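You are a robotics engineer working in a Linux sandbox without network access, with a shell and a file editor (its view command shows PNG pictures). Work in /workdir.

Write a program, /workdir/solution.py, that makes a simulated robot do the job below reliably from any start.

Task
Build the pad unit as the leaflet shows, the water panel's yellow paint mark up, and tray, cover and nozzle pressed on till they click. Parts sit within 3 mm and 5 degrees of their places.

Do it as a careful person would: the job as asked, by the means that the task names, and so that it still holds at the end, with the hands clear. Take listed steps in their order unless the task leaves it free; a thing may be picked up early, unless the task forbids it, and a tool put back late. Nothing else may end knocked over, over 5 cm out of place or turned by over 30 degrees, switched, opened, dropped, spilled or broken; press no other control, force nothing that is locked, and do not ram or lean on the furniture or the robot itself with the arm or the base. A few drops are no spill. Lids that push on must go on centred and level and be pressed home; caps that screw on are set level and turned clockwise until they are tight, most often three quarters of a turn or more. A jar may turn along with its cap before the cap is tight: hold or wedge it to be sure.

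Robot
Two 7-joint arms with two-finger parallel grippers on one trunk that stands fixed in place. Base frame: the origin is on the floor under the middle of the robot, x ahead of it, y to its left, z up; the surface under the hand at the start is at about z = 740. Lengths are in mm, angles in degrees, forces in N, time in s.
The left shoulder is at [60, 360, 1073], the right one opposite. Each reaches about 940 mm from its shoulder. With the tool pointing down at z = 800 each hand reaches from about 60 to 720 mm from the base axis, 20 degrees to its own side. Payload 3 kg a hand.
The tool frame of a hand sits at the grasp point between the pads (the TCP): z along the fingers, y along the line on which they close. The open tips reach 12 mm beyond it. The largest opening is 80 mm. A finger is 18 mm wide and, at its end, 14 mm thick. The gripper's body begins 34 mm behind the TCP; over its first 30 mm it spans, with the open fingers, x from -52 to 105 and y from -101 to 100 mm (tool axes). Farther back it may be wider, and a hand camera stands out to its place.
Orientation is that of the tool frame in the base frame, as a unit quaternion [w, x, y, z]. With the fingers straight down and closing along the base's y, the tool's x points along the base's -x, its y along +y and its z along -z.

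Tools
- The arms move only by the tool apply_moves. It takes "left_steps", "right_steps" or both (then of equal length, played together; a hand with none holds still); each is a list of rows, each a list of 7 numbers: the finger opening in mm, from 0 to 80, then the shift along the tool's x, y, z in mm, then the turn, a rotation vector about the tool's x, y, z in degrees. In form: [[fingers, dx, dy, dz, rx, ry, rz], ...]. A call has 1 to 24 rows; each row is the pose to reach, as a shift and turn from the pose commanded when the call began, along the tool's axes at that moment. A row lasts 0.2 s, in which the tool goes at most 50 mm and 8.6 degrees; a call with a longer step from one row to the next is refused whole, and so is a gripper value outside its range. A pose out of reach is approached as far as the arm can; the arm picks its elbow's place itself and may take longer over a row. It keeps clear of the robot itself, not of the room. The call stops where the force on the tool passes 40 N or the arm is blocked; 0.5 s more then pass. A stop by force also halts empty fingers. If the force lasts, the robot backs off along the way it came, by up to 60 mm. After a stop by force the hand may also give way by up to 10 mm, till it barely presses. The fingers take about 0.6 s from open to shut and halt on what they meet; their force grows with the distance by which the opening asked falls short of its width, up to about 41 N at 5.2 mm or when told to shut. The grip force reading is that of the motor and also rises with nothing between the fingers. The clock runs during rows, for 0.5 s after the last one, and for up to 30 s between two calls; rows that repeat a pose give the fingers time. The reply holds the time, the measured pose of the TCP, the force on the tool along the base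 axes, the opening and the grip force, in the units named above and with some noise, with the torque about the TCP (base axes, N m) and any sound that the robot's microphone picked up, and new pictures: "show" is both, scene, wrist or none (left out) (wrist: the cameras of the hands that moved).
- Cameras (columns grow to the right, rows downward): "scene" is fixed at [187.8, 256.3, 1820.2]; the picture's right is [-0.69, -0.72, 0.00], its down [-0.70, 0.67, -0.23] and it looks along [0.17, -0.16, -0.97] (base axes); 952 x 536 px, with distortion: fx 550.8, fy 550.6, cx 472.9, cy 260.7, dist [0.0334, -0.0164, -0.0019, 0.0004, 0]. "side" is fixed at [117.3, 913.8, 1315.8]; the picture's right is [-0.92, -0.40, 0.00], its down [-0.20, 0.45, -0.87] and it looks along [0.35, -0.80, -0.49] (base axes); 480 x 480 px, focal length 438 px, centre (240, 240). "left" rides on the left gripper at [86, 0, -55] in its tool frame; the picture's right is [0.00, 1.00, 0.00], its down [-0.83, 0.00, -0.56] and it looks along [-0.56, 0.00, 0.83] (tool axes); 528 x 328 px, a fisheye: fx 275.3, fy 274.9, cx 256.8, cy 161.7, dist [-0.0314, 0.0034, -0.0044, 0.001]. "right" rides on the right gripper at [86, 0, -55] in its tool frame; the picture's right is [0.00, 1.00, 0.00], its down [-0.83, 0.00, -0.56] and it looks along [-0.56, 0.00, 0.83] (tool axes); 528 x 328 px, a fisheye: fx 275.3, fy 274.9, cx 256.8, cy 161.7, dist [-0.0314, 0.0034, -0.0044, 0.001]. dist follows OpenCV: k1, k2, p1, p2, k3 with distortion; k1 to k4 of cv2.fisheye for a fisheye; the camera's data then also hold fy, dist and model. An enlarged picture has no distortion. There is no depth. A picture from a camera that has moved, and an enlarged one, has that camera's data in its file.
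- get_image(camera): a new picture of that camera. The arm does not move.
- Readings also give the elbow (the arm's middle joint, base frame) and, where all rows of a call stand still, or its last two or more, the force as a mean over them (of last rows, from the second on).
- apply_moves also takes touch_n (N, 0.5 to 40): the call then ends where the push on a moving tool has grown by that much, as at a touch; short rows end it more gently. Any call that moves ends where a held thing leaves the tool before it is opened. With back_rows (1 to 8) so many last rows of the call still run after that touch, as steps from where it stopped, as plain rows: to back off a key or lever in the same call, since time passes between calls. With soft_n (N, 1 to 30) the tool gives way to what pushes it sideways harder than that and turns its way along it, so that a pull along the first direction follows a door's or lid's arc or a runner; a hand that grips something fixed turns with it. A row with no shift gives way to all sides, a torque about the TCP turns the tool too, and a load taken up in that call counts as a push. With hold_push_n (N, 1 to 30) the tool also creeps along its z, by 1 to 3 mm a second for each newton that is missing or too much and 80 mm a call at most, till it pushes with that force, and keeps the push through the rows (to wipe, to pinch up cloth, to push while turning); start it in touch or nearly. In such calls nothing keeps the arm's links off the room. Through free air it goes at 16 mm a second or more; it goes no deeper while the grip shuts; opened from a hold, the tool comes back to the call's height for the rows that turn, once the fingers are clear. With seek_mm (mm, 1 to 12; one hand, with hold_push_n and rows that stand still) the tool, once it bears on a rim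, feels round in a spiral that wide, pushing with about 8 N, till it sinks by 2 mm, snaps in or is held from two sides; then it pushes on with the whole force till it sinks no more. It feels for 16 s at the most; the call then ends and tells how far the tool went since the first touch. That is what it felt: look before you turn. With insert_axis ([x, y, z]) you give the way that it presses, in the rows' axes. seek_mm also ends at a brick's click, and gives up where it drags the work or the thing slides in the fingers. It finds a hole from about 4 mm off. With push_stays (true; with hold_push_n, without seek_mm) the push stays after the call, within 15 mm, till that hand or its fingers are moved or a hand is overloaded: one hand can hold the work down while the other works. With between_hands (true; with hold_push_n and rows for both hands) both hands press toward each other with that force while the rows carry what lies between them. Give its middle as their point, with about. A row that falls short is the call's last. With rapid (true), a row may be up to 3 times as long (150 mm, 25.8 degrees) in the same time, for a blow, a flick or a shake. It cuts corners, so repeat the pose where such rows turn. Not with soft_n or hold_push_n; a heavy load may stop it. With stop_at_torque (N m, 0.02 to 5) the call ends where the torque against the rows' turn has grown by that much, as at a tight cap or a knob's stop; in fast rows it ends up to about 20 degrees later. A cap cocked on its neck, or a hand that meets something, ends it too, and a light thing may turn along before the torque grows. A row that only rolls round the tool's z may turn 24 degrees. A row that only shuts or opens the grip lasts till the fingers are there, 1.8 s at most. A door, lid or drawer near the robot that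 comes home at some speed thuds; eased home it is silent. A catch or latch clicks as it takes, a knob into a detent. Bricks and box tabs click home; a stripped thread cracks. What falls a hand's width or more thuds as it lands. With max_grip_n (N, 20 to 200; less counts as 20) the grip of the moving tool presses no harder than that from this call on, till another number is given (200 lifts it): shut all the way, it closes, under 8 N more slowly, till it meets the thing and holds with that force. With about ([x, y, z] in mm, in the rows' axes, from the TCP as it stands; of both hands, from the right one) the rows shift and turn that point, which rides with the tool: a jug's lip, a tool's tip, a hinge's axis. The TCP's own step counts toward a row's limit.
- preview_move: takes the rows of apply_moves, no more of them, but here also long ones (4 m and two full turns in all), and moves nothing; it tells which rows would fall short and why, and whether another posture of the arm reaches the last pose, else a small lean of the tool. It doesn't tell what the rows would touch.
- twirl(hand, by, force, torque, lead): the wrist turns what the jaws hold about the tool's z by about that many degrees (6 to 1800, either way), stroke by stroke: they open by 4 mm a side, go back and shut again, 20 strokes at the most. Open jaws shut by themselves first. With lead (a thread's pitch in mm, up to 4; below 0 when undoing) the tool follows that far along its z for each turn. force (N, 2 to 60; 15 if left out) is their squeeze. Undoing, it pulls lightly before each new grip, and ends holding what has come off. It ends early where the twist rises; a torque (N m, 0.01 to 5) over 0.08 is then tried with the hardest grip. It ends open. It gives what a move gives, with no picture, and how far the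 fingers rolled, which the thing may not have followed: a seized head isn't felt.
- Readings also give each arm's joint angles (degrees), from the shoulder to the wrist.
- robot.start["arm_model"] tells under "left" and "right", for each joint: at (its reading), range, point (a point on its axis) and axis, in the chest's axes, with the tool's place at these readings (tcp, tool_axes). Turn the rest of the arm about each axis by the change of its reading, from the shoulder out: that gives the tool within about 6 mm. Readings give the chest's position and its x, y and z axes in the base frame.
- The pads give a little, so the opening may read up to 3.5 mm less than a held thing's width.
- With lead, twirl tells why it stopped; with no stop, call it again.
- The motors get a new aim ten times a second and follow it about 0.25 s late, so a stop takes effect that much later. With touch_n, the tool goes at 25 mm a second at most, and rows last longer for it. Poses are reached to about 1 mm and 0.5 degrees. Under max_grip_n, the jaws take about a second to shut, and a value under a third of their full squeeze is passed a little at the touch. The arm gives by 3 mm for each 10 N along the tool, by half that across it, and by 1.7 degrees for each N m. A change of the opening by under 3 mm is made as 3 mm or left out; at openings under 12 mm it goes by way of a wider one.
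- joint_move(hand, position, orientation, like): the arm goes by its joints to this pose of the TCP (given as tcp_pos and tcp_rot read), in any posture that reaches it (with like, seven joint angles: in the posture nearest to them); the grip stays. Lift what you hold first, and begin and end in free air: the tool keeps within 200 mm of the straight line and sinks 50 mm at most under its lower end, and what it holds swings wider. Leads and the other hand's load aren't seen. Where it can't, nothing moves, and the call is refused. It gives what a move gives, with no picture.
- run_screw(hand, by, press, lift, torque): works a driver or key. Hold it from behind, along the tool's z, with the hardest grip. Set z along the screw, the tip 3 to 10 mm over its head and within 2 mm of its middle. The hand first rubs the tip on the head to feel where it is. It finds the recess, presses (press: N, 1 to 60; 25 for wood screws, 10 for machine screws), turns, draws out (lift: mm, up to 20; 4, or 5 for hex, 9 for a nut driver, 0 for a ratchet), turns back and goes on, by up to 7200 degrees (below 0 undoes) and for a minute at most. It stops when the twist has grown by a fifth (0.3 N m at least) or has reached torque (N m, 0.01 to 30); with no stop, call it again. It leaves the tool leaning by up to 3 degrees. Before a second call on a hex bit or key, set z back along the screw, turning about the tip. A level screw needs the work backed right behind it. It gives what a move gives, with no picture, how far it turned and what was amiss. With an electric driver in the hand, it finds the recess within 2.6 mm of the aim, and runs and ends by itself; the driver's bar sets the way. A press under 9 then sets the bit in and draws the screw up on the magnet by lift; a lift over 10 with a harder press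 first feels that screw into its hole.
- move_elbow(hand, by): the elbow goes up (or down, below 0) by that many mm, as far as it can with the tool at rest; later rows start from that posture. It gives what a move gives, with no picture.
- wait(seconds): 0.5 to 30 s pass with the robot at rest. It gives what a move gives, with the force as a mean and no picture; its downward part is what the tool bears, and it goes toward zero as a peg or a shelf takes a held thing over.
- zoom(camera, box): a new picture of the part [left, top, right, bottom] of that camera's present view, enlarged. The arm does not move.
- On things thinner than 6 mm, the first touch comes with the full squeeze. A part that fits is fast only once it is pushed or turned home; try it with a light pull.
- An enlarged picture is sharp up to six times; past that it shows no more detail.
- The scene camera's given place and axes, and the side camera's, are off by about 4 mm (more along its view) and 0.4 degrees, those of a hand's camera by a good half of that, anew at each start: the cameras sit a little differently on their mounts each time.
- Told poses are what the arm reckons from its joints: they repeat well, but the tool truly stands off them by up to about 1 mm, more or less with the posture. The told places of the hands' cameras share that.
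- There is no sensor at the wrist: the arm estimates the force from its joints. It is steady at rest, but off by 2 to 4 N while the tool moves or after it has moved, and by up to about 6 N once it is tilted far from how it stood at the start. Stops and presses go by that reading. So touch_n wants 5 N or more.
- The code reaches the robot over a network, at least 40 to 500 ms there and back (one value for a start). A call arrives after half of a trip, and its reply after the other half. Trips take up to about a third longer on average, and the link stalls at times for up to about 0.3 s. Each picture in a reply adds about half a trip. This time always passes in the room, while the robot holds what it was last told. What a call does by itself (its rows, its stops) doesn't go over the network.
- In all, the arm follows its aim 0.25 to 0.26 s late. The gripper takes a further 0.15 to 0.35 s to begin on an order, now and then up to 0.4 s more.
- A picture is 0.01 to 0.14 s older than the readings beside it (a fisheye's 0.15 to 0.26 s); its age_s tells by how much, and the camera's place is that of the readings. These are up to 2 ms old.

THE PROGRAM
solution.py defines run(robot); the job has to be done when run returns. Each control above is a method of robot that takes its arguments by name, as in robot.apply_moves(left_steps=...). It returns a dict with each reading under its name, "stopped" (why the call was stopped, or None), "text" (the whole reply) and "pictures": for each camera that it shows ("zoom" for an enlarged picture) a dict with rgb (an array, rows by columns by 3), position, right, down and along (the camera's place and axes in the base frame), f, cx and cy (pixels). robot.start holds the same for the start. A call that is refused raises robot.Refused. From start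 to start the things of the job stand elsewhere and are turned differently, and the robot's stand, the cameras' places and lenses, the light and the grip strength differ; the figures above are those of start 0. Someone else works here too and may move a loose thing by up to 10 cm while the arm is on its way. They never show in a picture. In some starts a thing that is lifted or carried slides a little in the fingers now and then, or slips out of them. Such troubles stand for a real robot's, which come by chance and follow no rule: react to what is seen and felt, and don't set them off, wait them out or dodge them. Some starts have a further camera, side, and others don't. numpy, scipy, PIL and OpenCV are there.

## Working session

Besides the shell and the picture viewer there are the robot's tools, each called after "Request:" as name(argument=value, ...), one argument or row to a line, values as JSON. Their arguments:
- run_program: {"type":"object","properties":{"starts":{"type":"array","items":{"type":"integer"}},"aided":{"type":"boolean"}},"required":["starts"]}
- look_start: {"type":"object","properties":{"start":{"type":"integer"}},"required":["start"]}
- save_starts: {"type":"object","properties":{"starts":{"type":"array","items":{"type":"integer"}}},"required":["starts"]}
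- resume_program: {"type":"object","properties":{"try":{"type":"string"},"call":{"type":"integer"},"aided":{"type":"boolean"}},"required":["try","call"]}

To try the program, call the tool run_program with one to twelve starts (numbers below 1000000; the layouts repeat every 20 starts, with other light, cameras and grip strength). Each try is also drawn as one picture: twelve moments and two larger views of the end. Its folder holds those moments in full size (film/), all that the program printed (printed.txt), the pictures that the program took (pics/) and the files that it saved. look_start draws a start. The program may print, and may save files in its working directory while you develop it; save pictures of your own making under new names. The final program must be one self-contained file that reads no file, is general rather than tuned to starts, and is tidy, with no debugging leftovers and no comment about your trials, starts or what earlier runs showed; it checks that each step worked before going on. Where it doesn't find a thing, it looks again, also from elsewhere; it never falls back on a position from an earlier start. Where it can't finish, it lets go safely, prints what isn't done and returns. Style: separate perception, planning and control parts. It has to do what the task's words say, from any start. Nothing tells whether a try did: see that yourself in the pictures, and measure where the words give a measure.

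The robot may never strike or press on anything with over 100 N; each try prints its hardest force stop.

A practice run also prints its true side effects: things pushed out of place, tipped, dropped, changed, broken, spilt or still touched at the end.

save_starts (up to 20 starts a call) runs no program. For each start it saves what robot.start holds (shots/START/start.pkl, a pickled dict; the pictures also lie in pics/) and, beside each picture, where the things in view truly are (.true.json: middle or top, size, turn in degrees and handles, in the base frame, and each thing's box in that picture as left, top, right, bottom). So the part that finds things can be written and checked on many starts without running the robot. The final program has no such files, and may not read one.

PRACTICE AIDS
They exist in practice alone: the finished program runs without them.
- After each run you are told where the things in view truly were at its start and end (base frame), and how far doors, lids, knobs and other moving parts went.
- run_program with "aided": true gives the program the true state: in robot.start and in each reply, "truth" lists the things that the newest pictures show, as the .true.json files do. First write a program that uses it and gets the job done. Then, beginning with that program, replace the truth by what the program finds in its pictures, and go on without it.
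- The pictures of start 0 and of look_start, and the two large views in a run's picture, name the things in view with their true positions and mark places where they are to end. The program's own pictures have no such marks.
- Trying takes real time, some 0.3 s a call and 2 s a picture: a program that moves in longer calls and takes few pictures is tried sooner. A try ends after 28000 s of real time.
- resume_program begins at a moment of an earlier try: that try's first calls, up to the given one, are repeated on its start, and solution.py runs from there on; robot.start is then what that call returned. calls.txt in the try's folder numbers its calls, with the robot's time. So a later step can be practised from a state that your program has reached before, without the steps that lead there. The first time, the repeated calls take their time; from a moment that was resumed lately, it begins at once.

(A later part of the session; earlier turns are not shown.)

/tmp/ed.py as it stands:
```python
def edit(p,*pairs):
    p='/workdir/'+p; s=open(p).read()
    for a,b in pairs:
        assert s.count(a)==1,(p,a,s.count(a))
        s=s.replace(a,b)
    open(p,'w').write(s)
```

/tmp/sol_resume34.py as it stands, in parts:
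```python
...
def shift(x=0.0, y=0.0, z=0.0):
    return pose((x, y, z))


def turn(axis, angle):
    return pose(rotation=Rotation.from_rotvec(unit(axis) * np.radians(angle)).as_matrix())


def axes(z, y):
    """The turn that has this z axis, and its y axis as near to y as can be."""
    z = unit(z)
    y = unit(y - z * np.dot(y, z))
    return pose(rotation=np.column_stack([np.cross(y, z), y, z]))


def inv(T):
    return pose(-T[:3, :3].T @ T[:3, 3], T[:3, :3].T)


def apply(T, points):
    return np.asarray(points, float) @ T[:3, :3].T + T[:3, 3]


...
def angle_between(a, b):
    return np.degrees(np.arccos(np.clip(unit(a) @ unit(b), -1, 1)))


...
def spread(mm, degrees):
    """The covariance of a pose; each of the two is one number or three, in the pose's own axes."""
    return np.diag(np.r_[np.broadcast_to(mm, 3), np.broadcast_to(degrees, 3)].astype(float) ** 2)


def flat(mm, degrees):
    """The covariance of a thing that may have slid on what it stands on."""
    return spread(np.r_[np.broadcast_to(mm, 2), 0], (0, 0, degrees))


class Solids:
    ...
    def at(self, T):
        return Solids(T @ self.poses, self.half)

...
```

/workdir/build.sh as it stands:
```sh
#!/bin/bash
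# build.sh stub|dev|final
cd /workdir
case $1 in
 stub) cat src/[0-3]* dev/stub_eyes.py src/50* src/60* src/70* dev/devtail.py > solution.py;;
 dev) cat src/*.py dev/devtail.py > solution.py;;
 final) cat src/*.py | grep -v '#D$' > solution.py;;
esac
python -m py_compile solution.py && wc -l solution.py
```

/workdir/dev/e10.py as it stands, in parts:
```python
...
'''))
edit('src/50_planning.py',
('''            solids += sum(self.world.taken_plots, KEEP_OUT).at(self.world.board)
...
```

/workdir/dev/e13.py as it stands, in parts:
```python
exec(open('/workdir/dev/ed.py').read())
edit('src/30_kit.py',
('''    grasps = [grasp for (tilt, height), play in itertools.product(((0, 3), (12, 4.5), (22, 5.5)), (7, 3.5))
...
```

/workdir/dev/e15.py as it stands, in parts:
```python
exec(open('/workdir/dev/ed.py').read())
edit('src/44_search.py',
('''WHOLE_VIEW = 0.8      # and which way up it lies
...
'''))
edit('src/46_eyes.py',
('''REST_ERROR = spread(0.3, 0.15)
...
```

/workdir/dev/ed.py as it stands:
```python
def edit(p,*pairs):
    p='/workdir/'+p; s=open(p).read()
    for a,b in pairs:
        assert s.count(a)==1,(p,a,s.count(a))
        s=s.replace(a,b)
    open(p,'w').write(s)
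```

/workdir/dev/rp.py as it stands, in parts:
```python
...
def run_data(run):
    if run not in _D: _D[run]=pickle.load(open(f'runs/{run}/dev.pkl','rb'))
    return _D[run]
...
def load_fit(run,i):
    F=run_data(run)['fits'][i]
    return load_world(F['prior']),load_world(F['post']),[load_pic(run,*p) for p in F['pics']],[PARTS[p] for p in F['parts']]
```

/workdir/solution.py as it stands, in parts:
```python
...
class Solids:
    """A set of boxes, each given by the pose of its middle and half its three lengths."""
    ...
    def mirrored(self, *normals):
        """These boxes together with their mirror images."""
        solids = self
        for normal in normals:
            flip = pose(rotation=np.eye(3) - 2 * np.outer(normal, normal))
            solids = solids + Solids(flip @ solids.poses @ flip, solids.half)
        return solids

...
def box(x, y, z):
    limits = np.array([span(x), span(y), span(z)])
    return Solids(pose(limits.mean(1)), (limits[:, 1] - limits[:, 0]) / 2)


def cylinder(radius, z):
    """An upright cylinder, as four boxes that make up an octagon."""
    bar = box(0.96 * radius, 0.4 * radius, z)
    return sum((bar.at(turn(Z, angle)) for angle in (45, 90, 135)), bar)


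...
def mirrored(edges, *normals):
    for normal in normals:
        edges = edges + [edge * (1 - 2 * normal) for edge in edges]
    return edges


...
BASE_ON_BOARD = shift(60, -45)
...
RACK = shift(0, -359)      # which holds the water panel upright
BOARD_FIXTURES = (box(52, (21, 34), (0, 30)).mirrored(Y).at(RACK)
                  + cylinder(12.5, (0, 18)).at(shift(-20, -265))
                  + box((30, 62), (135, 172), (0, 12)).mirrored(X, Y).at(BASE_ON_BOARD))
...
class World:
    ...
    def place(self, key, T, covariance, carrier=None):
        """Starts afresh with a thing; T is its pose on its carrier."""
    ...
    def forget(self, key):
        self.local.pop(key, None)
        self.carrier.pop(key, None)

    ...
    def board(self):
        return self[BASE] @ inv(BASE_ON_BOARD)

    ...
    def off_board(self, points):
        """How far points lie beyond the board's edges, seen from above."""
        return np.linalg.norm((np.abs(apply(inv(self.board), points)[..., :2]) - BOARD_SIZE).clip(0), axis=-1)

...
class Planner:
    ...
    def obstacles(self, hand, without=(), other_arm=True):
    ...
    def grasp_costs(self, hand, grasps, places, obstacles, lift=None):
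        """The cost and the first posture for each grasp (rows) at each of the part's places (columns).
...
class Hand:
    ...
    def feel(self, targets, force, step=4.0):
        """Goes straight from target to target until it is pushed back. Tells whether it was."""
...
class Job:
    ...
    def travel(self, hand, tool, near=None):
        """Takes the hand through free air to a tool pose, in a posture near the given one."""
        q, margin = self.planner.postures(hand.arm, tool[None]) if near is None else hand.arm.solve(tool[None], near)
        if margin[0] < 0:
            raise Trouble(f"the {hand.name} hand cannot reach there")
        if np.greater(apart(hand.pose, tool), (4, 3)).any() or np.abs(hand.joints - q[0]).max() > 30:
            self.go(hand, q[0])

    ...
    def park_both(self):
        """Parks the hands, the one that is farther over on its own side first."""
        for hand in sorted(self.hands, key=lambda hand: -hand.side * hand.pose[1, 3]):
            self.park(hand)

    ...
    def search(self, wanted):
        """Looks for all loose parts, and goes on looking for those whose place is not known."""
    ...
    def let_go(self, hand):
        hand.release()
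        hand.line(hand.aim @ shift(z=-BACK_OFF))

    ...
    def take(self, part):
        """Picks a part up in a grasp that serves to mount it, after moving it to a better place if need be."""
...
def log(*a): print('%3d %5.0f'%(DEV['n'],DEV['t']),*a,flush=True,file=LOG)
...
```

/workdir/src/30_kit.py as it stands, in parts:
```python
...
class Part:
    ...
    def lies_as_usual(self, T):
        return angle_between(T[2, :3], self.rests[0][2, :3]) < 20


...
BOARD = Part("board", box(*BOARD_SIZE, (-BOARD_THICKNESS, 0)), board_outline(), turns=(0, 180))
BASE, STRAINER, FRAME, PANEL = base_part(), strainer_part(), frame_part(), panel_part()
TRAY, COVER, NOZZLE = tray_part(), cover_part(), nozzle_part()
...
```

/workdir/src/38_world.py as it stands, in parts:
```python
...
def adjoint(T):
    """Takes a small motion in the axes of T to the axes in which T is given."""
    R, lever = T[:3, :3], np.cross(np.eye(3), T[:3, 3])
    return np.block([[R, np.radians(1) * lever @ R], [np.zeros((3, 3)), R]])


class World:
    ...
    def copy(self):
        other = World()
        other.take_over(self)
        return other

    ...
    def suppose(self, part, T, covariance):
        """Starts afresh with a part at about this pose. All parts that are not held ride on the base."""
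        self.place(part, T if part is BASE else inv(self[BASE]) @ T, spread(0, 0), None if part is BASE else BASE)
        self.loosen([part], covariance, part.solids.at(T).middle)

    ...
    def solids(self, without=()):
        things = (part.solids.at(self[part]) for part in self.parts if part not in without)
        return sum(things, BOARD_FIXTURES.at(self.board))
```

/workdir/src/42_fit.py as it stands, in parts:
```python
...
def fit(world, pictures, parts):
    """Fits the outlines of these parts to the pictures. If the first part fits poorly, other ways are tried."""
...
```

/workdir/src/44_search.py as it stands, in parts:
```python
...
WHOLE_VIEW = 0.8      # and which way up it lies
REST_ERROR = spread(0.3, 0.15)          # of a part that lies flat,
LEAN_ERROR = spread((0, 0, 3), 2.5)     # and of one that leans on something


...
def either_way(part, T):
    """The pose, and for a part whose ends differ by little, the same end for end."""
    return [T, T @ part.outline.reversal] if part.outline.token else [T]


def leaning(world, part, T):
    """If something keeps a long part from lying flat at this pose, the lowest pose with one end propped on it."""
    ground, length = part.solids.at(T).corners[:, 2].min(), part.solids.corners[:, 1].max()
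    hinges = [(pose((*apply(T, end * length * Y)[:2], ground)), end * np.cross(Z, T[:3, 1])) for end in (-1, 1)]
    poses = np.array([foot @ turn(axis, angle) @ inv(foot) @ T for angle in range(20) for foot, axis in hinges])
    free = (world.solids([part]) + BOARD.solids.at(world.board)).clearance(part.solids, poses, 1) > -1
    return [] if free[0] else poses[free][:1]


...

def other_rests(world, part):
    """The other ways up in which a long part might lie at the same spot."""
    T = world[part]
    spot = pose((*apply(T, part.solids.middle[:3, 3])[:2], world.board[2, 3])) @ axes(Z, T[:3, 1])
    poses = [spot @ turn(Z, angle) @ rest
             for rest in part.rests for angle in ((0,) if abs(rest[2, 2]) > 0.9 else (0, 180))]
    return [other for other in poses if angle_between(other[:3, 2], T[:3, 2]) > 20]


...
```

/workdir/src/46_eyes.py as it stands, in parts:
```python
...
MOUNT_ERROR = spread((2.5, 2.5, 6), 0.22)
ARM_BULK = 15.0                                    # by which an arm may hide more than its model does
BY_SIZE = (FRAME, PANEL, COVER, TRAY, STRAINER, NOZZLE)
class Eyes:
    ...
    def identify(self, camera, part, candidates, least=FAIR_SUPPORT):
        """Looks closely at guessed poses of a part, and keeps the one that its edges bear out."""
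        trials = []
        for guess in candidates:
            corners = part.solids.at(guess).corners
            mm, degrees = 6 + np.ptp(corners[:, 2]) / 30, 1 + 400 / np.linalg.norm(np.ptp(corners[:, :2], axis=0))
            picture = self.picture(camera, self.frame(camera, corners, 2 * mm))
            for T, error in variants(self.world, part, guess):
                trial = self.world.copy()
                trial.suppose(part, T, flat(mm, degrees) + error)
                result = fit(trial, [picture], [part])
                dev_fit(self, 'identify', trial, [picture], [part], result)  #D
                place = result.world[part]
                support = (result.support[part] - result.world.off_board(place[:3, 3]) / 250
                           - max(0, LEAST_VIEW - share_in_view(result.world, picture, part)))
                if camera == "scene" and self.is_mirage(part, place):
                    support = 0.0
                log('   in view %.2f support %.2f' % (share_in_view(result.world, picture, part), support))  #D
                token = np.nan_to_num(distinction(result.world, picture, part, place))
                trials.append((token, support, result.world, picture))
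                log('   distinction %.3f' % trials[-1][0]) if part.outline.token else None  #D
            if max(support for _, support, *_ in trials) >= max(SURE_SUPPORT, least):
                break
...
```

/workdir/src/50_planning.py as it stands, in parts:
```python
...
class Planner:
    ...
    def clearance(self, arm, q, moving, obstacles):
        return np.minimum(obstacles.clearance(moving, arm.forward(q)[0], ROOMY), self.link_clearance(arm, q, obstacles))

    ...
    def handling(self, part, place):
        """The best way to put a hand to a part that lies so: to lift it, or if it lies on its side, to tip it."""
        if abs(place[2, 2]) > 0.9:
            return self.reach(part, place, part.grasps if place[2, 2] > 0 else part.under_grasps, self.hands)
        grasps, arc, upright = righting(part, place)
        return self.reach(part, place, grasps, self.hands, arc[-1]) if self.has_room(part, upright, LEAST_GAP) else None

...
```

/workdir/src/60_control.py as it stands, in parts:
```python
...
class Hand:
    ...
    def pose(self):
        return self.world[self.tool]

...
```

View /workdir/v/m.png

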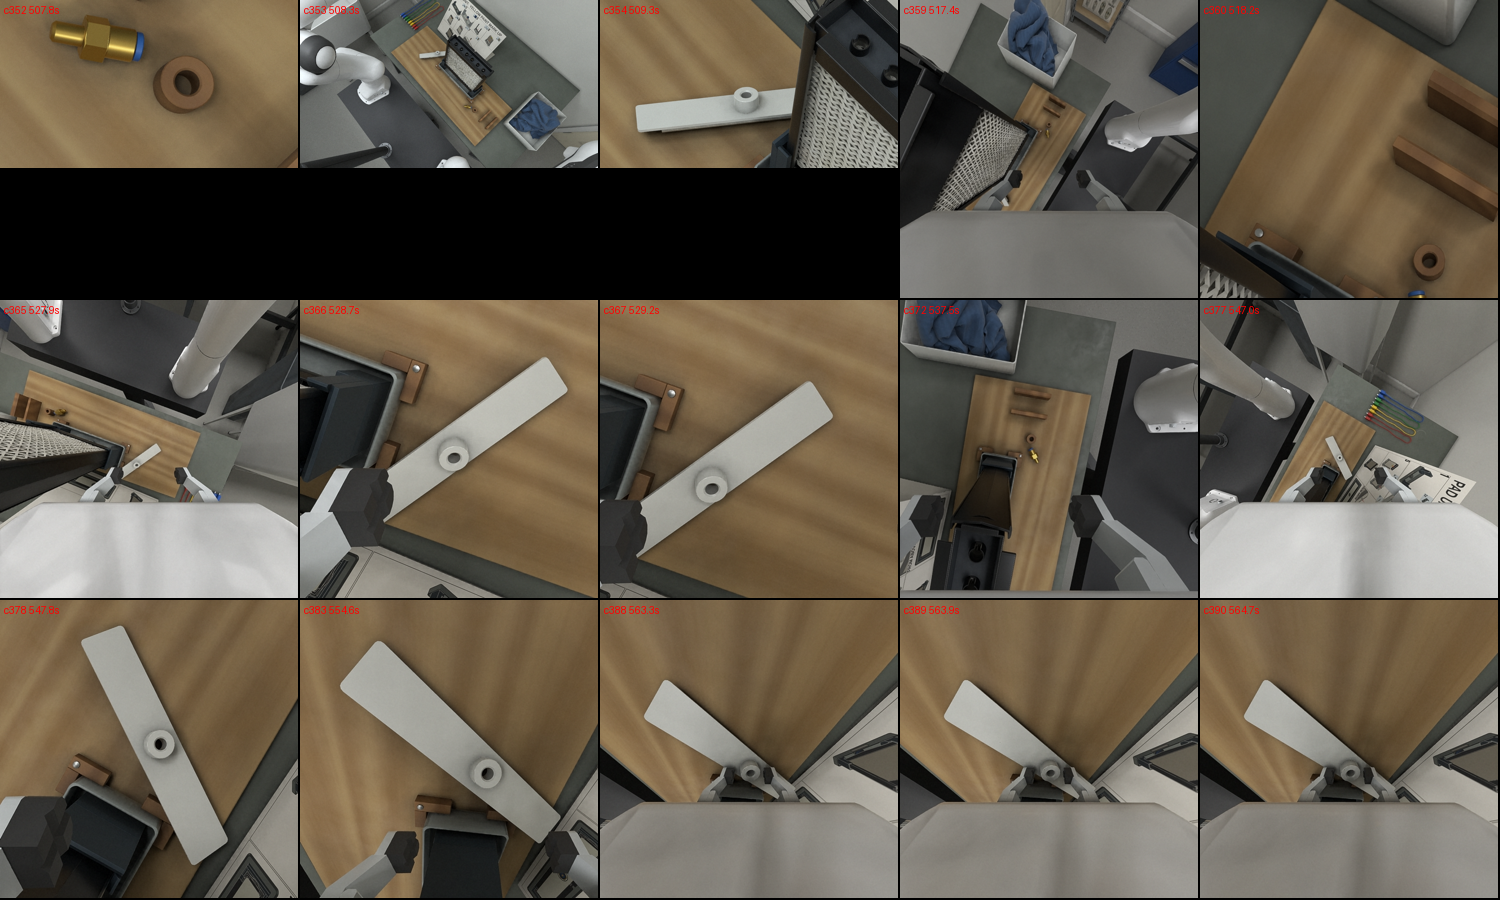

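```bash
cd /workdir && cat > dev/e16.py <<'E'
exec(open('/workdir/dev/ed.py').read())
s=open('/workdir/src/44_search.py').read()
a=s.index('def leaning('); b=s.index('def other_rests(')
new='''def leanings(world, part, T):
    """Where something keeps a long part from lying flat at this pose, the ways in which it may lean on
    that instead: upright or rolled to either side, and with one end propped up."""
    things, corners, found = world.solids([part]) + BOARD.solids.at(world.board), part.solids.corners, []
    if things.clearance(part.solids, T[None], 1)[0] > -1:
        return found
    ground, middle = apply(T, corners)[:, 2].min(), part.solids.middle
    hinges = [(pose((*apply(T, end * corners.max(0) * Y)[:2], ground)), end * np.cross(Z, T[:3, 1])) for end in (-1, 1)]
    for roll in (0, -22, 22):
        rolled = T @ middle @ turn(Y, roll) @ inv(middle)
        rolled[2, 3] += ground - apply(rolled, corners)[:, 2].min()
        poses = np.array([foot @ turn(axis, angle) @ inv(foot) @ rolled for angle in range(20) for foot, axis in hinges])
        found.extend(poses[things.clearance(part.solids, poses, 1) > -1][:1])
    return found


def variants(world, part, T):
    """The poses from which a guessed one is fitted, each with its error off the ground. The base gets
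    several, as its ends have many like edges."""
    if part is BASE:
        return [(T @ shift(y=way), REST_ERROR) for way in (0, -7, 7)]
    found = [(one, REST_ERROR) for one in either_way(part, T)]
    for lean in leanings(world, part, T) if part in (TRAY, COVER) else ():
        heading = adjoint(axes(Z, lean[:3, 1]))
        found += [(one, heading @ LEAN_ERROR @ heading.T) for one in either_way(part, lean)]
    return found


'''
open('/workdir/src/44_search.py','w').write(s[:a]+new+s[b:])
edit('src/44_search.py',('''REST_ERROR = spread(0.3, 0.15)          # of a part that lies flat,
LEAN_ERROR = spread((0, 0, 3), 2.5)     # and of one that leans on something
''','''REST_ERROR = spread(0.3, 0.15)                  # of a part that lies flat,
LEAN_ERROR = spread((0, 0, 4), (2, 8, 0))       # and of one that leans on something
'''))
E
python dev/e16.py && cat > /tmp/t_lean.py <<'E'
exec(open('/workdir/dev/rp.py').read())
run='058_start186'
F=run_data(run)['fits']
for i,f in enumerate(F):
    if f['tag']=='identify' and f['parts']==['cover']:
        W,post,pics,parts=load_fit(run,i)
        T=W[COVER]
        if angle_between(T[:3,2],Z)>0.5 or np.linalg.norm(T[:2,3]-[495,264])>30: continue
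        t=time.time(); out=[]
        for one,err in variants(W,COVER,T):
            tr=W.copy(); tr.suppose(COVER,one,flat(7,2.6)+err); r=fit(tr,pics,[COVER]); P=r.world[COVER]
            out.append('%.2f/%.0f t%.0f(%.0f) %s'%(r.support[COVER],r.evidence,angle_between(P[:3,2],Z),angle_between(one[:3,2],Z),np.round(apply(P,[0,0,-14.5]))))
        print(i,pics[0].camera[0],' | '.join(out),'%.1fs'%(time.time()-t))
    if i>75: break
E
export OMP_NUM_THREADS=1; python /tmp/t_lean.py
```

```text
1 s 0.40/-13 t0(0) [492. 260. 764.] | 0.80/-9 t24(4) [494. 262. 773.] | 0.44/-15 t13(22) [494. 263. 776.] | 0.79/-4 t24(22) [494. 263. 771.] 0.4s
4 l 0.48/-9 t0(0) [492. 262. 765.] | 0.80/-5 t24(4) [494. 264. 773.] | 0.56/-11 t34(22) [491. 261. 772.] | 0.83/2 t24(22) [494. 264. 772.] 0.3s
7 l 0.44/-6 t0(0) [492. 263. 765.] | 0.61/-7 t3(4) [493. 264. 774.] | 0.60/-9 t8(22) [497. 263. 781.] | 0.89/4 t24(22) [495. 265. 772.] 0.3s
11 l 0.25/-11 t0(0) [496. 260. 765.] | 0.81/-4 t15(4) [494. 265. 772.] | 0.56/-13 t2(22) [501. 266. 784.] | 0.81/-3 t16(22) [494. 264. 771.] 0.3s
15 s 0.38/-13 t0(0) [493. 261. 765.] | 0.80/-9 t24(4) [496. 264. 772.] | 0.43/-17 t17(22) [489. 255. 772.] | 0.80/-4 t24(22) [496. 265. 771.] 0.3s
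18 l 0.47/-10 t0(0) [494. 264. 764.] | 0.48/-12 t4(4) [492. 263. 773.] | 0.58/-10 t35(22) [492. 263. 770.] | 0.83/1 t24(22) [496. 266. 772.] 0.3s
20 l 0.44/-6 t0(0) [494. 264. 765.] | 0.61/-7 t3(4) [495. 265. 772.] | 0.54/-9 t7(22) [495. 266. 778.] | 0.88/3 t24(22) [497. 266. 772.] 0.3s
23 l 0.24/-17 t0(0) [485. 262. 765.] | 0.89/-4 t24(4) [497. 267. 772.] | 0.56/-12 t4(22) [501. 267. 782.] | 0.90/4 t25(22) [497. 266. 772.] 0.3s
29 s 0.39/-13 t0(0) [494. 262. 764.] | 0.80/-8 t24(2) [496. 265. 771.] | 0.43/-16 t15(22) [491. 258. 767.] | 0.79/-4 t24(22) [496. 265. 771.] 0.3s
32 l 0.46/-10 t0(0) [493. 264. 764.] | 0.83/-5 t24(4) [496. 266. 773.] | 0.50/-10 t35(22) [492. 262. 770.] | 0.84/1 t24(22) [496. 266. 772.] 0.3s
34 l 0.46/-5 t0(0) [494. 264. 765.] | 0.61/-7 t3(4) [495. 266. 774.] | 0.61/-8 t4(22) [495. 266. 774.] | 0.88/4 t24(22) [497. 267. 772.] 0.3s
38 l 0.27/-11 t0(0) [498. 262. 764.] | 0.80/-3 t14(4) [496. 267. 772.] | 0.40/-13 t3(22) [498. 270. 783.] | 0.81/-2 t14(22) [496. 266. 772.] 0.3s
44 s 0.39/-13 t0(0) [492. 264. 764.] | 0.80/-8 t24(4) [494. 267. 773.] | 0.45/-16 t13(22) [494. 267. 778.] | 0.79/-4 t24(22) [495. 267. 771.] 0.3s
47 l 0.53/-9 t0(0) [493. 266. 765.] | 0.82/-5 t24(4) [495. 268. 773.] | 0.52/-13 t37(22) [492. 263. 773.] | 0.83/1 t24(22) [495. 268. 772.] 0.3s
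50 l 0.31/-14 t0(0) [491. 268. 765.] | 0.52/-9 t4(4) [496. 269. 778.] | 0.52/-11 t1(22) [496. 269. 781.] | 0.79/1 t24(22) [495. 269. 772.] 0.3s
54 s 0.39/-13 t0(0) [492. 264. 764.] | 0.83/-5 t24(4) [494. 267. 773.] | 0.41/-16 t27(22) [486. 256. 775.] | 0.80/-4 t24(22) [495. 267. 771.] 0.3s
57 l 0.50/-9 t0(0) [492. 266. 765.] | 0.79/-5 t24(4) [494. 268. 773.] | 0.46/-13 t36(22) [489. 266. 771.] | 0.81/1 t24(22) [494. 268. 773.] 0.3s
60 l 0.46/-5 t0(0) [493. 267. 765.] | 0.55/-7 t1(4) [492. 268. 770.] | 0.50/-9 t6(22) [496. 267. 777.] | 0.87/3 t24(22) [495. 269. 772.] 0.3s
63 l 0.27/-16 t0(0) [492. 267. 764.] | 0.91/-5 t24(4) [496. 269. 772.] | 0.46/-14 t5(22) [497. 271. 783.] | 0.92/3 t24(22) [495. 268. 772.] 0.3s
70 s 0.38/-13 t0(0) [492. 264. 764.] | 0.81/-8 t24(4) [494. 267. 773.] | 0.42/-17 t17(22) [487. 257. 775.] | 0.79/-4 t24(22) [495. 267. 772.] 0.3s
73 l 0.49/-10 t0(0) [492. 266. 764.] | 0.80/-5 t24(4) [494. 268. 773.] | 0.47/-12 t35(22) [489. 266. 776.] | 0.82/1 t24(22) [494. 268. 773.] 0.3s
75 l 0.44/-5 t0(0) [492. 267. 765.] | 0.61/-7 t3(4) [493. 268. 773.] | 0.60/-10 t5(22) [496. 267. 776.] | 0.87/3 t24(22) [495. 269. 772.] 0.3s
```

```bash
cd /workdir && grep -n "lies_as_usual\|> 0.9" src/*.py && cat > dev/e17.py <<'E'
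exec(open('/workdir/dev/ed.py').read())
s=open('/workdir/src/44_search.py').read()
a=s.index('def leanings('); b=s.index('def other_rests(')
new='''def leanings(world, part, T):
    """Where something keeps a long part from lying flat at this pose, the ways in which it may lean on
    that instead: level across or rolled to either side, and with one end propped up."""
    things, corners, found = world.solids([part]) + BOARD.solids.at(world.board), part.solids.corners, []
    if things.clearance(part.solids, T[None], 1)[0] > -1:
        return found
    ground, middle = apply(T, corners)[:, 2].min(), part.solids.middle
    hinges = [(pose((*apply(T, end * corners.max(0) * Y)[:2], ground)), end * np.cross(Z, T[:3, 1])) for end in (-1, 1)]
    pitches = np.array([foot @ turn(axis, angle) @ inv(foot) for angle in range(20) for foot, axis in hinges])
    for roll in (0, -22, 22):
        rolled = T @ middle @ turn(Y, roll) @ inv(middle)
        poses = pitches @ shift(z=ground - apply(rolled, corners)[:, 2].min()) @ rolled
        found.extend(poses[things.clearance(part.solids, poses, 1) > -1][:1])
    return found


def lean_error(T):
    """The covariance of a long part that leans on something: it may lie higher or lower, and above all rolled."""
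    heading = adjoint(axes(Z, T[:3, 1]))
    return heading @ spread((0, 0, 4), (2, 8, 0)) @ heading.T


def variants(world, part, T):
    """The poses from which a guessed one is fitted, and whether the part leans in each. The base gets
    several, as its ends have many like edges."""
    if part is BASE:
        return [(T @ shift(y=way), False) for way in (0, -7, 7)]
    poses = [T, *leanings(world, part, T)] if part in (TRAY, COVER) else [T]
    return [(either, one is not T) for one in poses for either in either_way(part, one)]


'''
open('/workdir/src/44_search.py','w').write(s[:a]+new+s[b:])
edit('src/44_search.py',('''REST_ERROR = spread(0.3, 0.15)                  # of a part that lies flat,
LEAN_ERROR = spread((0, 0, 4), (2, 8, 0))       # and of one that leans on something
''',''))
edit('src/46_eyes.py',
('''ARM_BULK = 15.0 ''','''REST_ERROR = spread(0.3, 0.15)
LEAN_DISCOUNT = 0.1                                # off the support of a leaning part, which fits more easily
ARM_BULK = 15.0 '''),
('''            for T, error in variants(self.world, part, guess):
                trial = self.world.copy()
                trial.suppose(part, T, flat(mm, degrees) + error)
''','''            for T, leans in variants(self.world, part, guess):
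                trial = self.world.copy()
                trial.suppose(part, T, flat(mm, degrees) + (lean_error(T) if leans else REST_ERROR))
'''),
('''(result.support[part] - result.world.off_board(place[:3, 3]) / 250
''','''(result.support[part] - LEAN_DISCOUNT * leans - result.world.off_board(place[:3, 3]) / 250
'''))
edit('src/30_kit.py',("self.rests[0][2, :3]) < 20","self.rests[0][2, :3]) < 45"))
edit('src/50_planning.py',("if abs(place[2, 2]) > 0.9:","if abs(place[2, 2]) > 0.7:"))
E
python dev/e17.py && ./build.sh dev && python dev/resume.py 057_start186 84 cover && python -m py_compile solution.py && echo ok
```

```text
src/30_kit.py:71:    def lies_as_usual(self, T):
src/42_fit.py:116:    crowded = ((np.abs(normal @ normal.T) > 0.97) & (np.abs((offsets * normal[:, None]).sum(2)) < 2.5)
src/44_search.py:71:    period = 360 / len(part.turns) if abs(rest[2, 2]) > 0.9 else 360
src/44_search.py:147:             for rest in part.rests for angle in ((0,) if abs(rest[2, 2]) > 0.9 else (0, 180))]
src/46_eyes.py:129:        if part.outline.reversible and part.lies_as_usual(self.world[part]):
src/50_planning.py:197:        if abs(place[2, 2]) > 0.9:
src/70_job.py:262:            if part.rim and not part.lies_as_usual(self.world[part]):
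2734 solution.py
ok
```

Request:
resume_program(
  try="056_start186",
  call=350,
  aided=true,
)

```text
start 186: the program ran to its end; ended at 753 s after 151 calls; force stops 0; side effects: none; picture: runs/059_start186/film.png
truly, at the start (base frame, mm): drain strainer middle [298.0, -209.0, 764.0], turned -23.0 degrees; short pad frame middle [429.0, 357.0, 780.0], turned -90.0 degrees; small water panel middle [430.0, -280.0, 878.0], turned -40.0 degrees; black water tray middle [330.0, 35.0, 777.0], turned -90.0 degrees; splash cover middle [455.0, 357.0, 765.0], turned 0.0 degrees; feed nozzle middle [393.0, -139.0, 762.0], turned 38.0 degrees; drain base middle [490.0, 35.0, 804.0], turned -90.0 degrees; pad leaflet middle [725.0, 214.0, 873.0], turned -93.0 degrees; pad kit board middle [430.0, 80.0, 761.0], turned -90.0 degrees; blue work t-shirt middle [658.0, -458.0, 788.0], its own corners (two of the hem, then the upper outer ends) [[649.0, -365.0, 749.0], [677.0, -468.0, 746.0], [528.0, -377.0, 756.0], [717.0, -389.0, 745.0]], the middle of its top edge [626.0, -567.0, 749.0], 12% lying open; white laundry tote middle [635.0, -466.0, 777.0], turned -180.0 degrees
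truly, at the end (base frame, mm): short pad frame middle [490.0, 36.0, 933.0], turned -90.0 degrees; small water panel middle [491.0, 36.0, 938.0], turned 90.0 degrees; black water tray middle [490.0, 36.0, 1065.0], turned -90.0 degrees; splash cover middle [490.0, 36.0, 1096.0], turned -90.0 degrees; feed nozzle middle [490.0, 36.0, 1117.0], turned 90.0 degrees
Trouble: the nozzle slipped out of the fingers.
The pad unit is built.
```

```bash
cd /workdir && grep "identify\|plan \|grip\|TROUBLE\|FINAL" runs/059_start186/log.txt | head -14 | cut -c1-170; cat > dev/prop_test.py <<'E'

_mount0=Job.mount
_done=set()
def _prop(job,part):
    W=job.world; rng=np.random.default_rng(int(abs(W[BASE][0,3])*1000)%100000+len(_done))
    job.search(part); job.take(part); hand=job.holder
    fixtures=BOARD_FIXTURES.at(W.board); others=sum((p.solids.at(W[p]) for p in W.parts if p is not part),Solids())
    P=np.array([shift(*apply(W.board,(rng.uniform(-90,110),rng.uniform(-380,260),0)))@turn(Z,rng.uniform(0,360))@part.rests[0] for _ in range(3000)])
    P=P[(fixtures.clearance(part.solids,P,5)<-8)&(others.clearance(part.solids,P,20)>6)]
    low=box((30, 62), (135, 172), (0, 12)).mirrored(X, Y).at(W.board@BASE_ON_BOARD)+cylinder(12.5, (0, 18)).at(W.board@shift(-20, -265))
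    rack=box(52, (21, 34), (0, 30)).mirrored(Y).at(W.board@RACK)
    P=P[np.abs(apply(inv(W.board),P[:,:3,3])[:,0])<110]
    on_rack=rack.clearance(part.solids,P,5)<0
    P=(shift(z=34)@P[on_rack]) if rng.uniform()<0.25 else (shift(z=22)@P[~on_rack])
    cost,q=job.planner.grasp_costs(hand,[hand.grasp],P[:150],job.planner.obstacles(hand,[part],other_arm=False),60)
    k=np.flatnonzero(np.isfinite(cost[0]))[0]
    job.travel(hand,shift(z=60)@P[k]@inv(hand.held),q[0,k]); hand.feel([P[k]@inv(hand.held)],12); job.let_go(hand)
    log('PROPPED',part.name,np.round(P[k][:3,3])); W.forget(part); job.park_both()
def _mount(job,part):
    if part in (TRAY,COVER) and part not in _done:
        _done.add(part); _prop(job,part)
    return _mount0(job,part)
Job.mount=_mount
E
./build.sh dev && cat dev/prop_test.py >> solution.py && python -m py_compile solution.py && echo ok
```

```text
  4   508 #1 identify s cover 0.40 d6.1/0.2 T-B[3.1 4.2 7.5] y-34.0 t25
  4   508 #2 identify s cover 0.80 d4.5/24.0 T-B[ 1.1  1.5 -0.7] y-34.0 t25
  4   508 #3 identify s cover 0.42 d1.2/1.6 T-B[-1.  -1.9 -3.6] y-34.0 t25
  4   508 #4 identify s cover 0.79 d1.1/1.8 T-B[0.5 0.8 0.9] y-34.0 t25
  4   508 plan cover ('left', '8.5', array([  0.,   0.,  -2., 121., 121., -13.]), 45, array([  2.,   9.,   0., 144.,  46.,  39., -70.]), array([ 490.,   34., 1110.]))
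 14   527 grip left cover 26.1 36.0 [0.3 2.7 1.8]
 46   566   > FINAL True cover off [ 0.2  0.5 -0.4 -0.2 -0.2 -0.1] doubt [0.16 0.11 0.23]
 53   582 plan nozzle None
 66   612 grip left nozzle 24.0 36.1 [1.5 0.9 0.2]
 69   616 TROUBLE the nozzle slipped out of the fingers
 78   630 #15 identify s nozzle 0.83 d5.2/2.8 T-B[-0.5 -0.4  0. ] y60.0 t90
 78   630 #16 identify s nozzle 0.52 d3.3/11.9 T-B[ 1.4 -1.3  0. ] y60.0 t90
 78   630 plan nozzle None
 92   662 grip left nozzle 21.6 35.7 [0.3 0.2 1.2]
2734 solution.py
ok
```

Request:
run_program(
  starts=[1,2,3,4,5,7,8,10],
  aided=true,
)

```text
start 1: the program ran to its end; ended at 687 s after 480 calls; force stops 0; side effects: none; picture: runs/060_start1/film.png
truly, at the start (base frame, mm): drain strainer middle [398.0, -201.0, 764.0], turned -165.0 degrees; short pad frame middle [529.0, 357.0, 780.0], turned -90.0 degrees; small water panel middle [530.0, -280.0, 878.0], turned -35.0 degrees; black water tray middle [474.0, -12.0, 777.0], turned -97.0 degrees; splash cover middle [555.0, 357.0, 765.0], turned 0.0 degrees; feed nozzle middle [471.0, -180.0, 762.0], turned -66.0 degrees; blue work t-shirt middle [758.0, -458.0, 788.0], its own corners (two of the hem, then the upper outer ends) [[749.0, -365.0, 749.0], [777.0, -469.0, 746.0], [628.0, -378.0, 756.0], [817.0, -389.0, 745.0]], the middle of its top edge [725.0, -567.0, 749.0], 12% lying open; white laundry tote middle [735.0, -466.0, 777.0], turned -180.0 degrees; drain base middle [590.0, 35.0, 804.0], turned -90.0 degrees; pad kit board middle [530.0, 80.0, 761.0], turned -90.0 degrees
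truly, at the end (base frame, mm): drain strainer middle [590.0, 36.0, 770.0], turned -156.0 degrees; short pad frame middle [590.0, 36.0, 933.0], turned -90.0 degrees; small water panel middle [590.0, 36.0, 938.0], turned -90.0 degrees; black water tray middle [590.0, 36.0, 1065.0], turned -90.0 degrees; splash cover middle [590.0, 36.0, 1096.0], turned -90.0 degrees; feed nozzle middle [590.0, 37.0, 1117.0], turned 90.0 degrees
Trouble: the tray slipped out of the fingers.
Trouble: index 0 is out of bounds for axis 0 with size 0.
Trouble: the nozzle has rolled in the fingers.
The pad unit is built.

start 2: the program ran to its end; ended at 635 s after 500 calls; force stops 0; side effects: none; picture: runs/060_start2/film.png
truly, at the start (base frame, mm): drain strainer middle [486.0, -315.0, 764.0], turned 78.0 degrees; short pad frame middle [579.0, 207.0, 780.0], turned -90.0 degrees; small water panel middle [580.0, -430.0, 878.0], turned -37.0 degrees; black water tray middle [448.0, -145.0, 777.0], turned -85.0 degrees; splash cover middle [605.0, 207.0, 765.0], turned 0.0 degrees; feed nozzle middle [565.0, -12.0, 762.0], turned 179.0 degrees; drain base middle [640.0, -115.0, 804.0], turned -90.0 degrees; pad kit board middle [580.0, -70.0, 761.0], turned -90.0 degrees; pad leaflet middle [916.0, 32.0, 873.0], turned -81.0 degrees
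truly, at the end (base frame, mm): drain strainer middle [639.0, -115.0, 770.0], turned 134.0 degrees; short pad frame middle [640.0, -116.0, 933.0], turned -90.0 degrees; small water panel middle [640.0, -117.0, 938.0], turned -90.0 degrees; black water tray middle [640.0, -116.0, 1065.0], turned -90.0 degrees; splash cover middle [570.0, -316.0, 773.0], turned 0.0 degrees; feed nozzle middle [565.0, -12.0, 762.0], turned 179.0 degrees
Trouble: there is no room to grasp the cover.
Trouble: there is no room to grasp the cover.
Trouble: there is no room to grasp the cover.
Trouble: there is no room to grasp the cover.
Trouble: there is no room to grasp the cover.
Trouble: there is no room to grasp the cover.
Trouble: there is no room to grasp the cover.
Trouble: there is no room to grasp the cover.
Trouble: there is no room to grasp the cover.
Trouble: there is no room to grasp the cover.
Not mounted: cover, nozzle

start 3: the program ran to its end; ended at 971 s after 655 calls; force stops 0; side effects: none; picture: runs/060_start3/film.png
truly, at the start (base frame, mm): drain strainer middle [491.0, -212.0, 764.0], turned -103.0 degrees; short pad frame middle [529.0, 357.0, 780.0], turned -90.0 degrees; small water panel middle [530.0, -280.0, 878.0], turned -32.0 degrees; black water tray middle [430.0, 35.0, 777.0], turned -90.0 degrees; splash cover middle [555.0, 357.0, 765.0], turned 0.0 degrees; feed nozzle middle [513.0, -92.0, 762.0], turned -69.0 degrees; drain base middle [590.0, 35.0, 804.0], turned -90.0 degrees; pad leaflet middle [861.0, 260.0, 873.0], turned -80.0 degrees; pad kit board middle [530.0, 80.0, 761.0], turned -90.0 degrees; blue work t-shirt middle [758.0, -458.0, 788.0], its own corners (two of the hem, then the upper outer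 ends) [[749.0, -365.0, 749.0], [777.0, -469.0, 746.0], [628.0, -378.0, 756.0], [817.0, -389.0, 745.0]], the middle of its top edge [725.0, -567.0, 749.0], 12% lying open
truly, at the end (base frame, mm): drain strainer middle [590.0, 35.0, 770.0], turned -153.0 degrees; short pad frame middle [590.0, 37.0, 933.0], turned -90.0 degrees; small water panel middle [590.0, 37.0, 938.0], turned -90.0 degrees; black water tray middle [590.0, 37.0, 1065.0], turned -90.0 degrees; splash cover middle [539.0, -161.0, 773.0], turned 1.0 degrees; feed nozzle middle [513.0, -92.0, 762.0], turned -69.0 degrees
Trouble: there is no room to grasp the tray.
Trouble: there is no room to grasp the tray.
Trouble: there is no room to grasp the tray.
Trouble: there is no room to grasp the cover.
Trouble: there is no room to grasp the cover.
Trouble: there is no room to grasp the cover.
Trouble: the cover is no longer where it was.
Trouble: there is no room to grasp the cover.
Trouble: there is no room to grasp the cover.
Trouble: there is no room to grasp the cover.
Trouble: there is no room to grasp the cover.
Trouble: there is no room to grasp the cover.
Trouble: there is no room to grasp the cover.
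Not mounted: cover, nozzle

start 4: the program ran to its end; ended at 788 s after 564 calls; force stops 0; side effects: none; picture: runs/060_start4/film.png
truly, at the start (base frame, mm): drain strainer middle [528.0, -350.0, 764.0], turned 52.0 degrees; short pad frame middle [479.0, 207.0, 780.0], turned -90.0 degrees; small water panel middle [480.0, -430.0, 878.0], turned -28.0 degrees; black water tray middle [378.0, -150.0, 777.0], turned 97.0 degrees; splash cover middle [505.0, 207.0, 765.0], turned 0.0 degrees; feed nozzle middle [466.0, -132.0, 762.0], turned 87.0 degrees; pad kit board middle [480.0, -70.0, 761.0], turned -90.0 degrees; drain base middle [540.0, -115.0, 804.0], turned -90.0 degrees; blue work t-shirt middle [708.0, -608.0, 788.0], its own corners (two of the hem, then the upper outer ends) [[699.0, -515.0, 749.0], [727.0, -618.0, 746.0], [578.0, -527.0, 756.0], [767.0, -539.0, 745.0]], the middle of its top edge [676.0, -717.0, 749.0], 12% lying open; white laundry tote middle [685.0, -616.0, 777.0], turned -180.0 degrees
truly, at the end (base frame, mm): drain strainer middle [541.0, -115.0, 770.0], turned 76.0 degrees; short pad frame middle [541.0, -115.0, 933.0], turned -90.0 degrees; small water panel middle [540.0, -116.0, 938.0], turned -90.0 degrees; black water tray middle [541.0, -115.0, 1065.0], turned -90.0 degrees; splash cover middle [541.0, -115.0, 1096.0], turned -90.0 degrees; feed nozzle middle [541.0, -115.0, 1117.0], turned 89.0 degrees
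The pad unit is built.

start 5: the program ran to its end; ended at 692 s after 549 calls; force stops 0; side effects: none; picture: runs/060_start5/film.png
truly, at the start (base frame, mm): drain strainer middle [414.0, -208.0, 764.0], turned 7.0 degrees; short pad frame middle [479.0, 307.0, 780.0], turned -90.0 degrees; small water panel middle [480.0, -330.0, 878.0], turned -64.0 degrees; black water tray middle [349.0, -38.0, 777.0], turned 102.0 degrees; splash cover middle [505.0, 307.0, 765.0], turned 0.0 degrees; feed nozzle middle [368.0, -265.0, 762.0], turned -73.0 degrees; pad leaflet middle [832.0, 147.0, 873.0], turned -99.0 degrees; drain base middle [540.0, -15.0, 804.0], turned -90.0 degrees; pad kit board middle [480.0, 30.0, 761.0], turned -90.0 degrees; red plug middle [574.0, 488.0, 747.0], turned -90.0 degrees
truly, at the end (base frame, mm): drain strainer middle [540.0, -14.0, 770.0], turned 63.0 degrees; short pad frame middle [540.0, -16.0, 933.0], turned -90.0 degrees; small water panel middle [541.0, -17.0, 938.0], turned -90.0 degrees; black water tray middle [540.0, -16.0, 1065.0], turned -90.0 degrees; splash cover middle [540.0, -16.0, 1096.0], turned 90.0 degrees; feed nozzle middle [540.0, -16.0, 1117.0], turned 90.0 degrees
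Trouble: there is no room to grasp the nozzle.
The pad unit is built.

start 7: the program ran to its end; ended at 781 s after 540 calls; force stops 0; side effects: none; picture: runs/060_start7/film.png
truly, at the start (base frame, mm): drain strainer middle [464.0, -275.0, 764.0], turned -105.0 degrees; short pad frame middle [529.0, 257.0, 780.0], turned -90.0 degrees; small water panel middle [530.0, -380.0, 878.0], turned -31.0 degrees; black water tray middle [430.0, -65.0, 777.0], turned -90.0 degrees; splash cover middle [555.0, 257.0, 765.0], turned 0.0 degrees; feed nozzle middle [560.0, -312.0, 762.0], turned -16.0 degrees; pad kit board middle [530.0, -20.0, 761.0], turned -90.0 degrees; drain base middle [590.0, -65.0, 804.0], turned -90.0 degrees
truly, at the end (base frame, mm): drain strainer middle [590.0, -65.0, 770.0], turned -78.0 degrees; short pad frame middle [591.0, -64.0, 933.0], turned -90.0 degrees; small water panel middle [591.0, -65.0, 938.0], turned -90.0 degrees; black water tray middle [591.0, -64.0, 1065.0], turned -90.0 degrees; splash cover middle [591.0, -64.0, 1096.0], turned -90.0 degrees; feed nozzle middle [591.0, -64.0, 1117.0], turned 90.0 degrees
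The pad unit is built.

start 8: the program ran to its end; ended at 900 s after 659 calls; force stops 0; side effects: none; picture: runs/060_start8/film.png
truly, at the start (base frame, mm): drain strainer middle [564.0, -323.0, 764.0], turned 104.0 degrees; short pad frame middle [529.0, 257.0, 780.0], turned -90.0 degrees; small water panel middle [530.0, -380.0, 878.0], turned -34.0 degrees; black water tray middle [430.0, -65.0, 777.0], turned -90.0 degrees; splash cover middle [555.0, 257.0, 765.0], turned 0.0 degrees; feed nozzle middle [473.0, -232.0, 762.0], turned 66.0 degrees; drain base middle [590.0, -65.0, 804.0], turned -90.0 degrees; pad leaflet middle [841.0, 179.0, 873.0], turned -97.0 degrees; pad kit board middle [530.0, -20.0, 761.0], turned -90.0 degrees
truly, at the end (base frame, mm): drain strainer middle [589.0, -65.0, 770.0], turned 155.0 degrees; short pad frame middle [590.0, -66.0, 933.0], turned -90.0 degrees; small water panel middle [590.0, -66.0, 938.0], turned -90.0 degrees; black water tray middle [590.0, -66.0, 1065.0], turned -90.0 degrees; splash cover middle [590.0, -66.0, 1096.0], turned 90.0 degrees; feed nozzle middle [590.0, -66.0, 1117.0], turned 89.0 degrees
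Trouble: the panel did not sit well.
The pad unit is built.

start 10: the program ran to its end; ended at 841 s after 643 calls; force stops 0; side effects: none; picture: runs/060_start10/film.png
truly, at the start (base frame, mm): drain strainer middle [514.0, -214.0, 764.0], turned 37.0 degrees; short pad frame middle [579.0, 307.0, 780.0], turned -90.0 degrees; small water panel middle [580.0, -330.0, 878.0], turned -32.0 degrees; black water tray middle [480.0, -15.0, 777.0], turned -90.0 degrees; splash cover middle [605.0, 307.0, 765.0], turned 0.0 degrees; feed nozzle middle [600.0, -259.0, 762.0], turned -70.0 degrees; drain base middle [640.0, -15.0, 804.0], turned -90.0 degrees; pad kit board middle [580.0, 30.0, 761.0], turned -90.0 degrees
truly, at the end (base frame, mm): drain strainer middle [640.0, -15.0, 770.0], turned 71.0 degrees; short pad frame middle [640.0, -15.0, 933.0], turned -90.0 degrees; small water panel middle [639.0, -14.0, 938.0], turned -90.0 degrees; black water tray middle [640.0, -15.0, 1065.0], turned -90.0 degrees; splash cover middle [640.0, -15.0, 1096.0], turned 90.0 degrees; feed nozzle middle [640.0, -15.0, 1117.0], turned 90.0 degrees
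Trouble: the tray is no longer where it was.
The pad unit is built.
```

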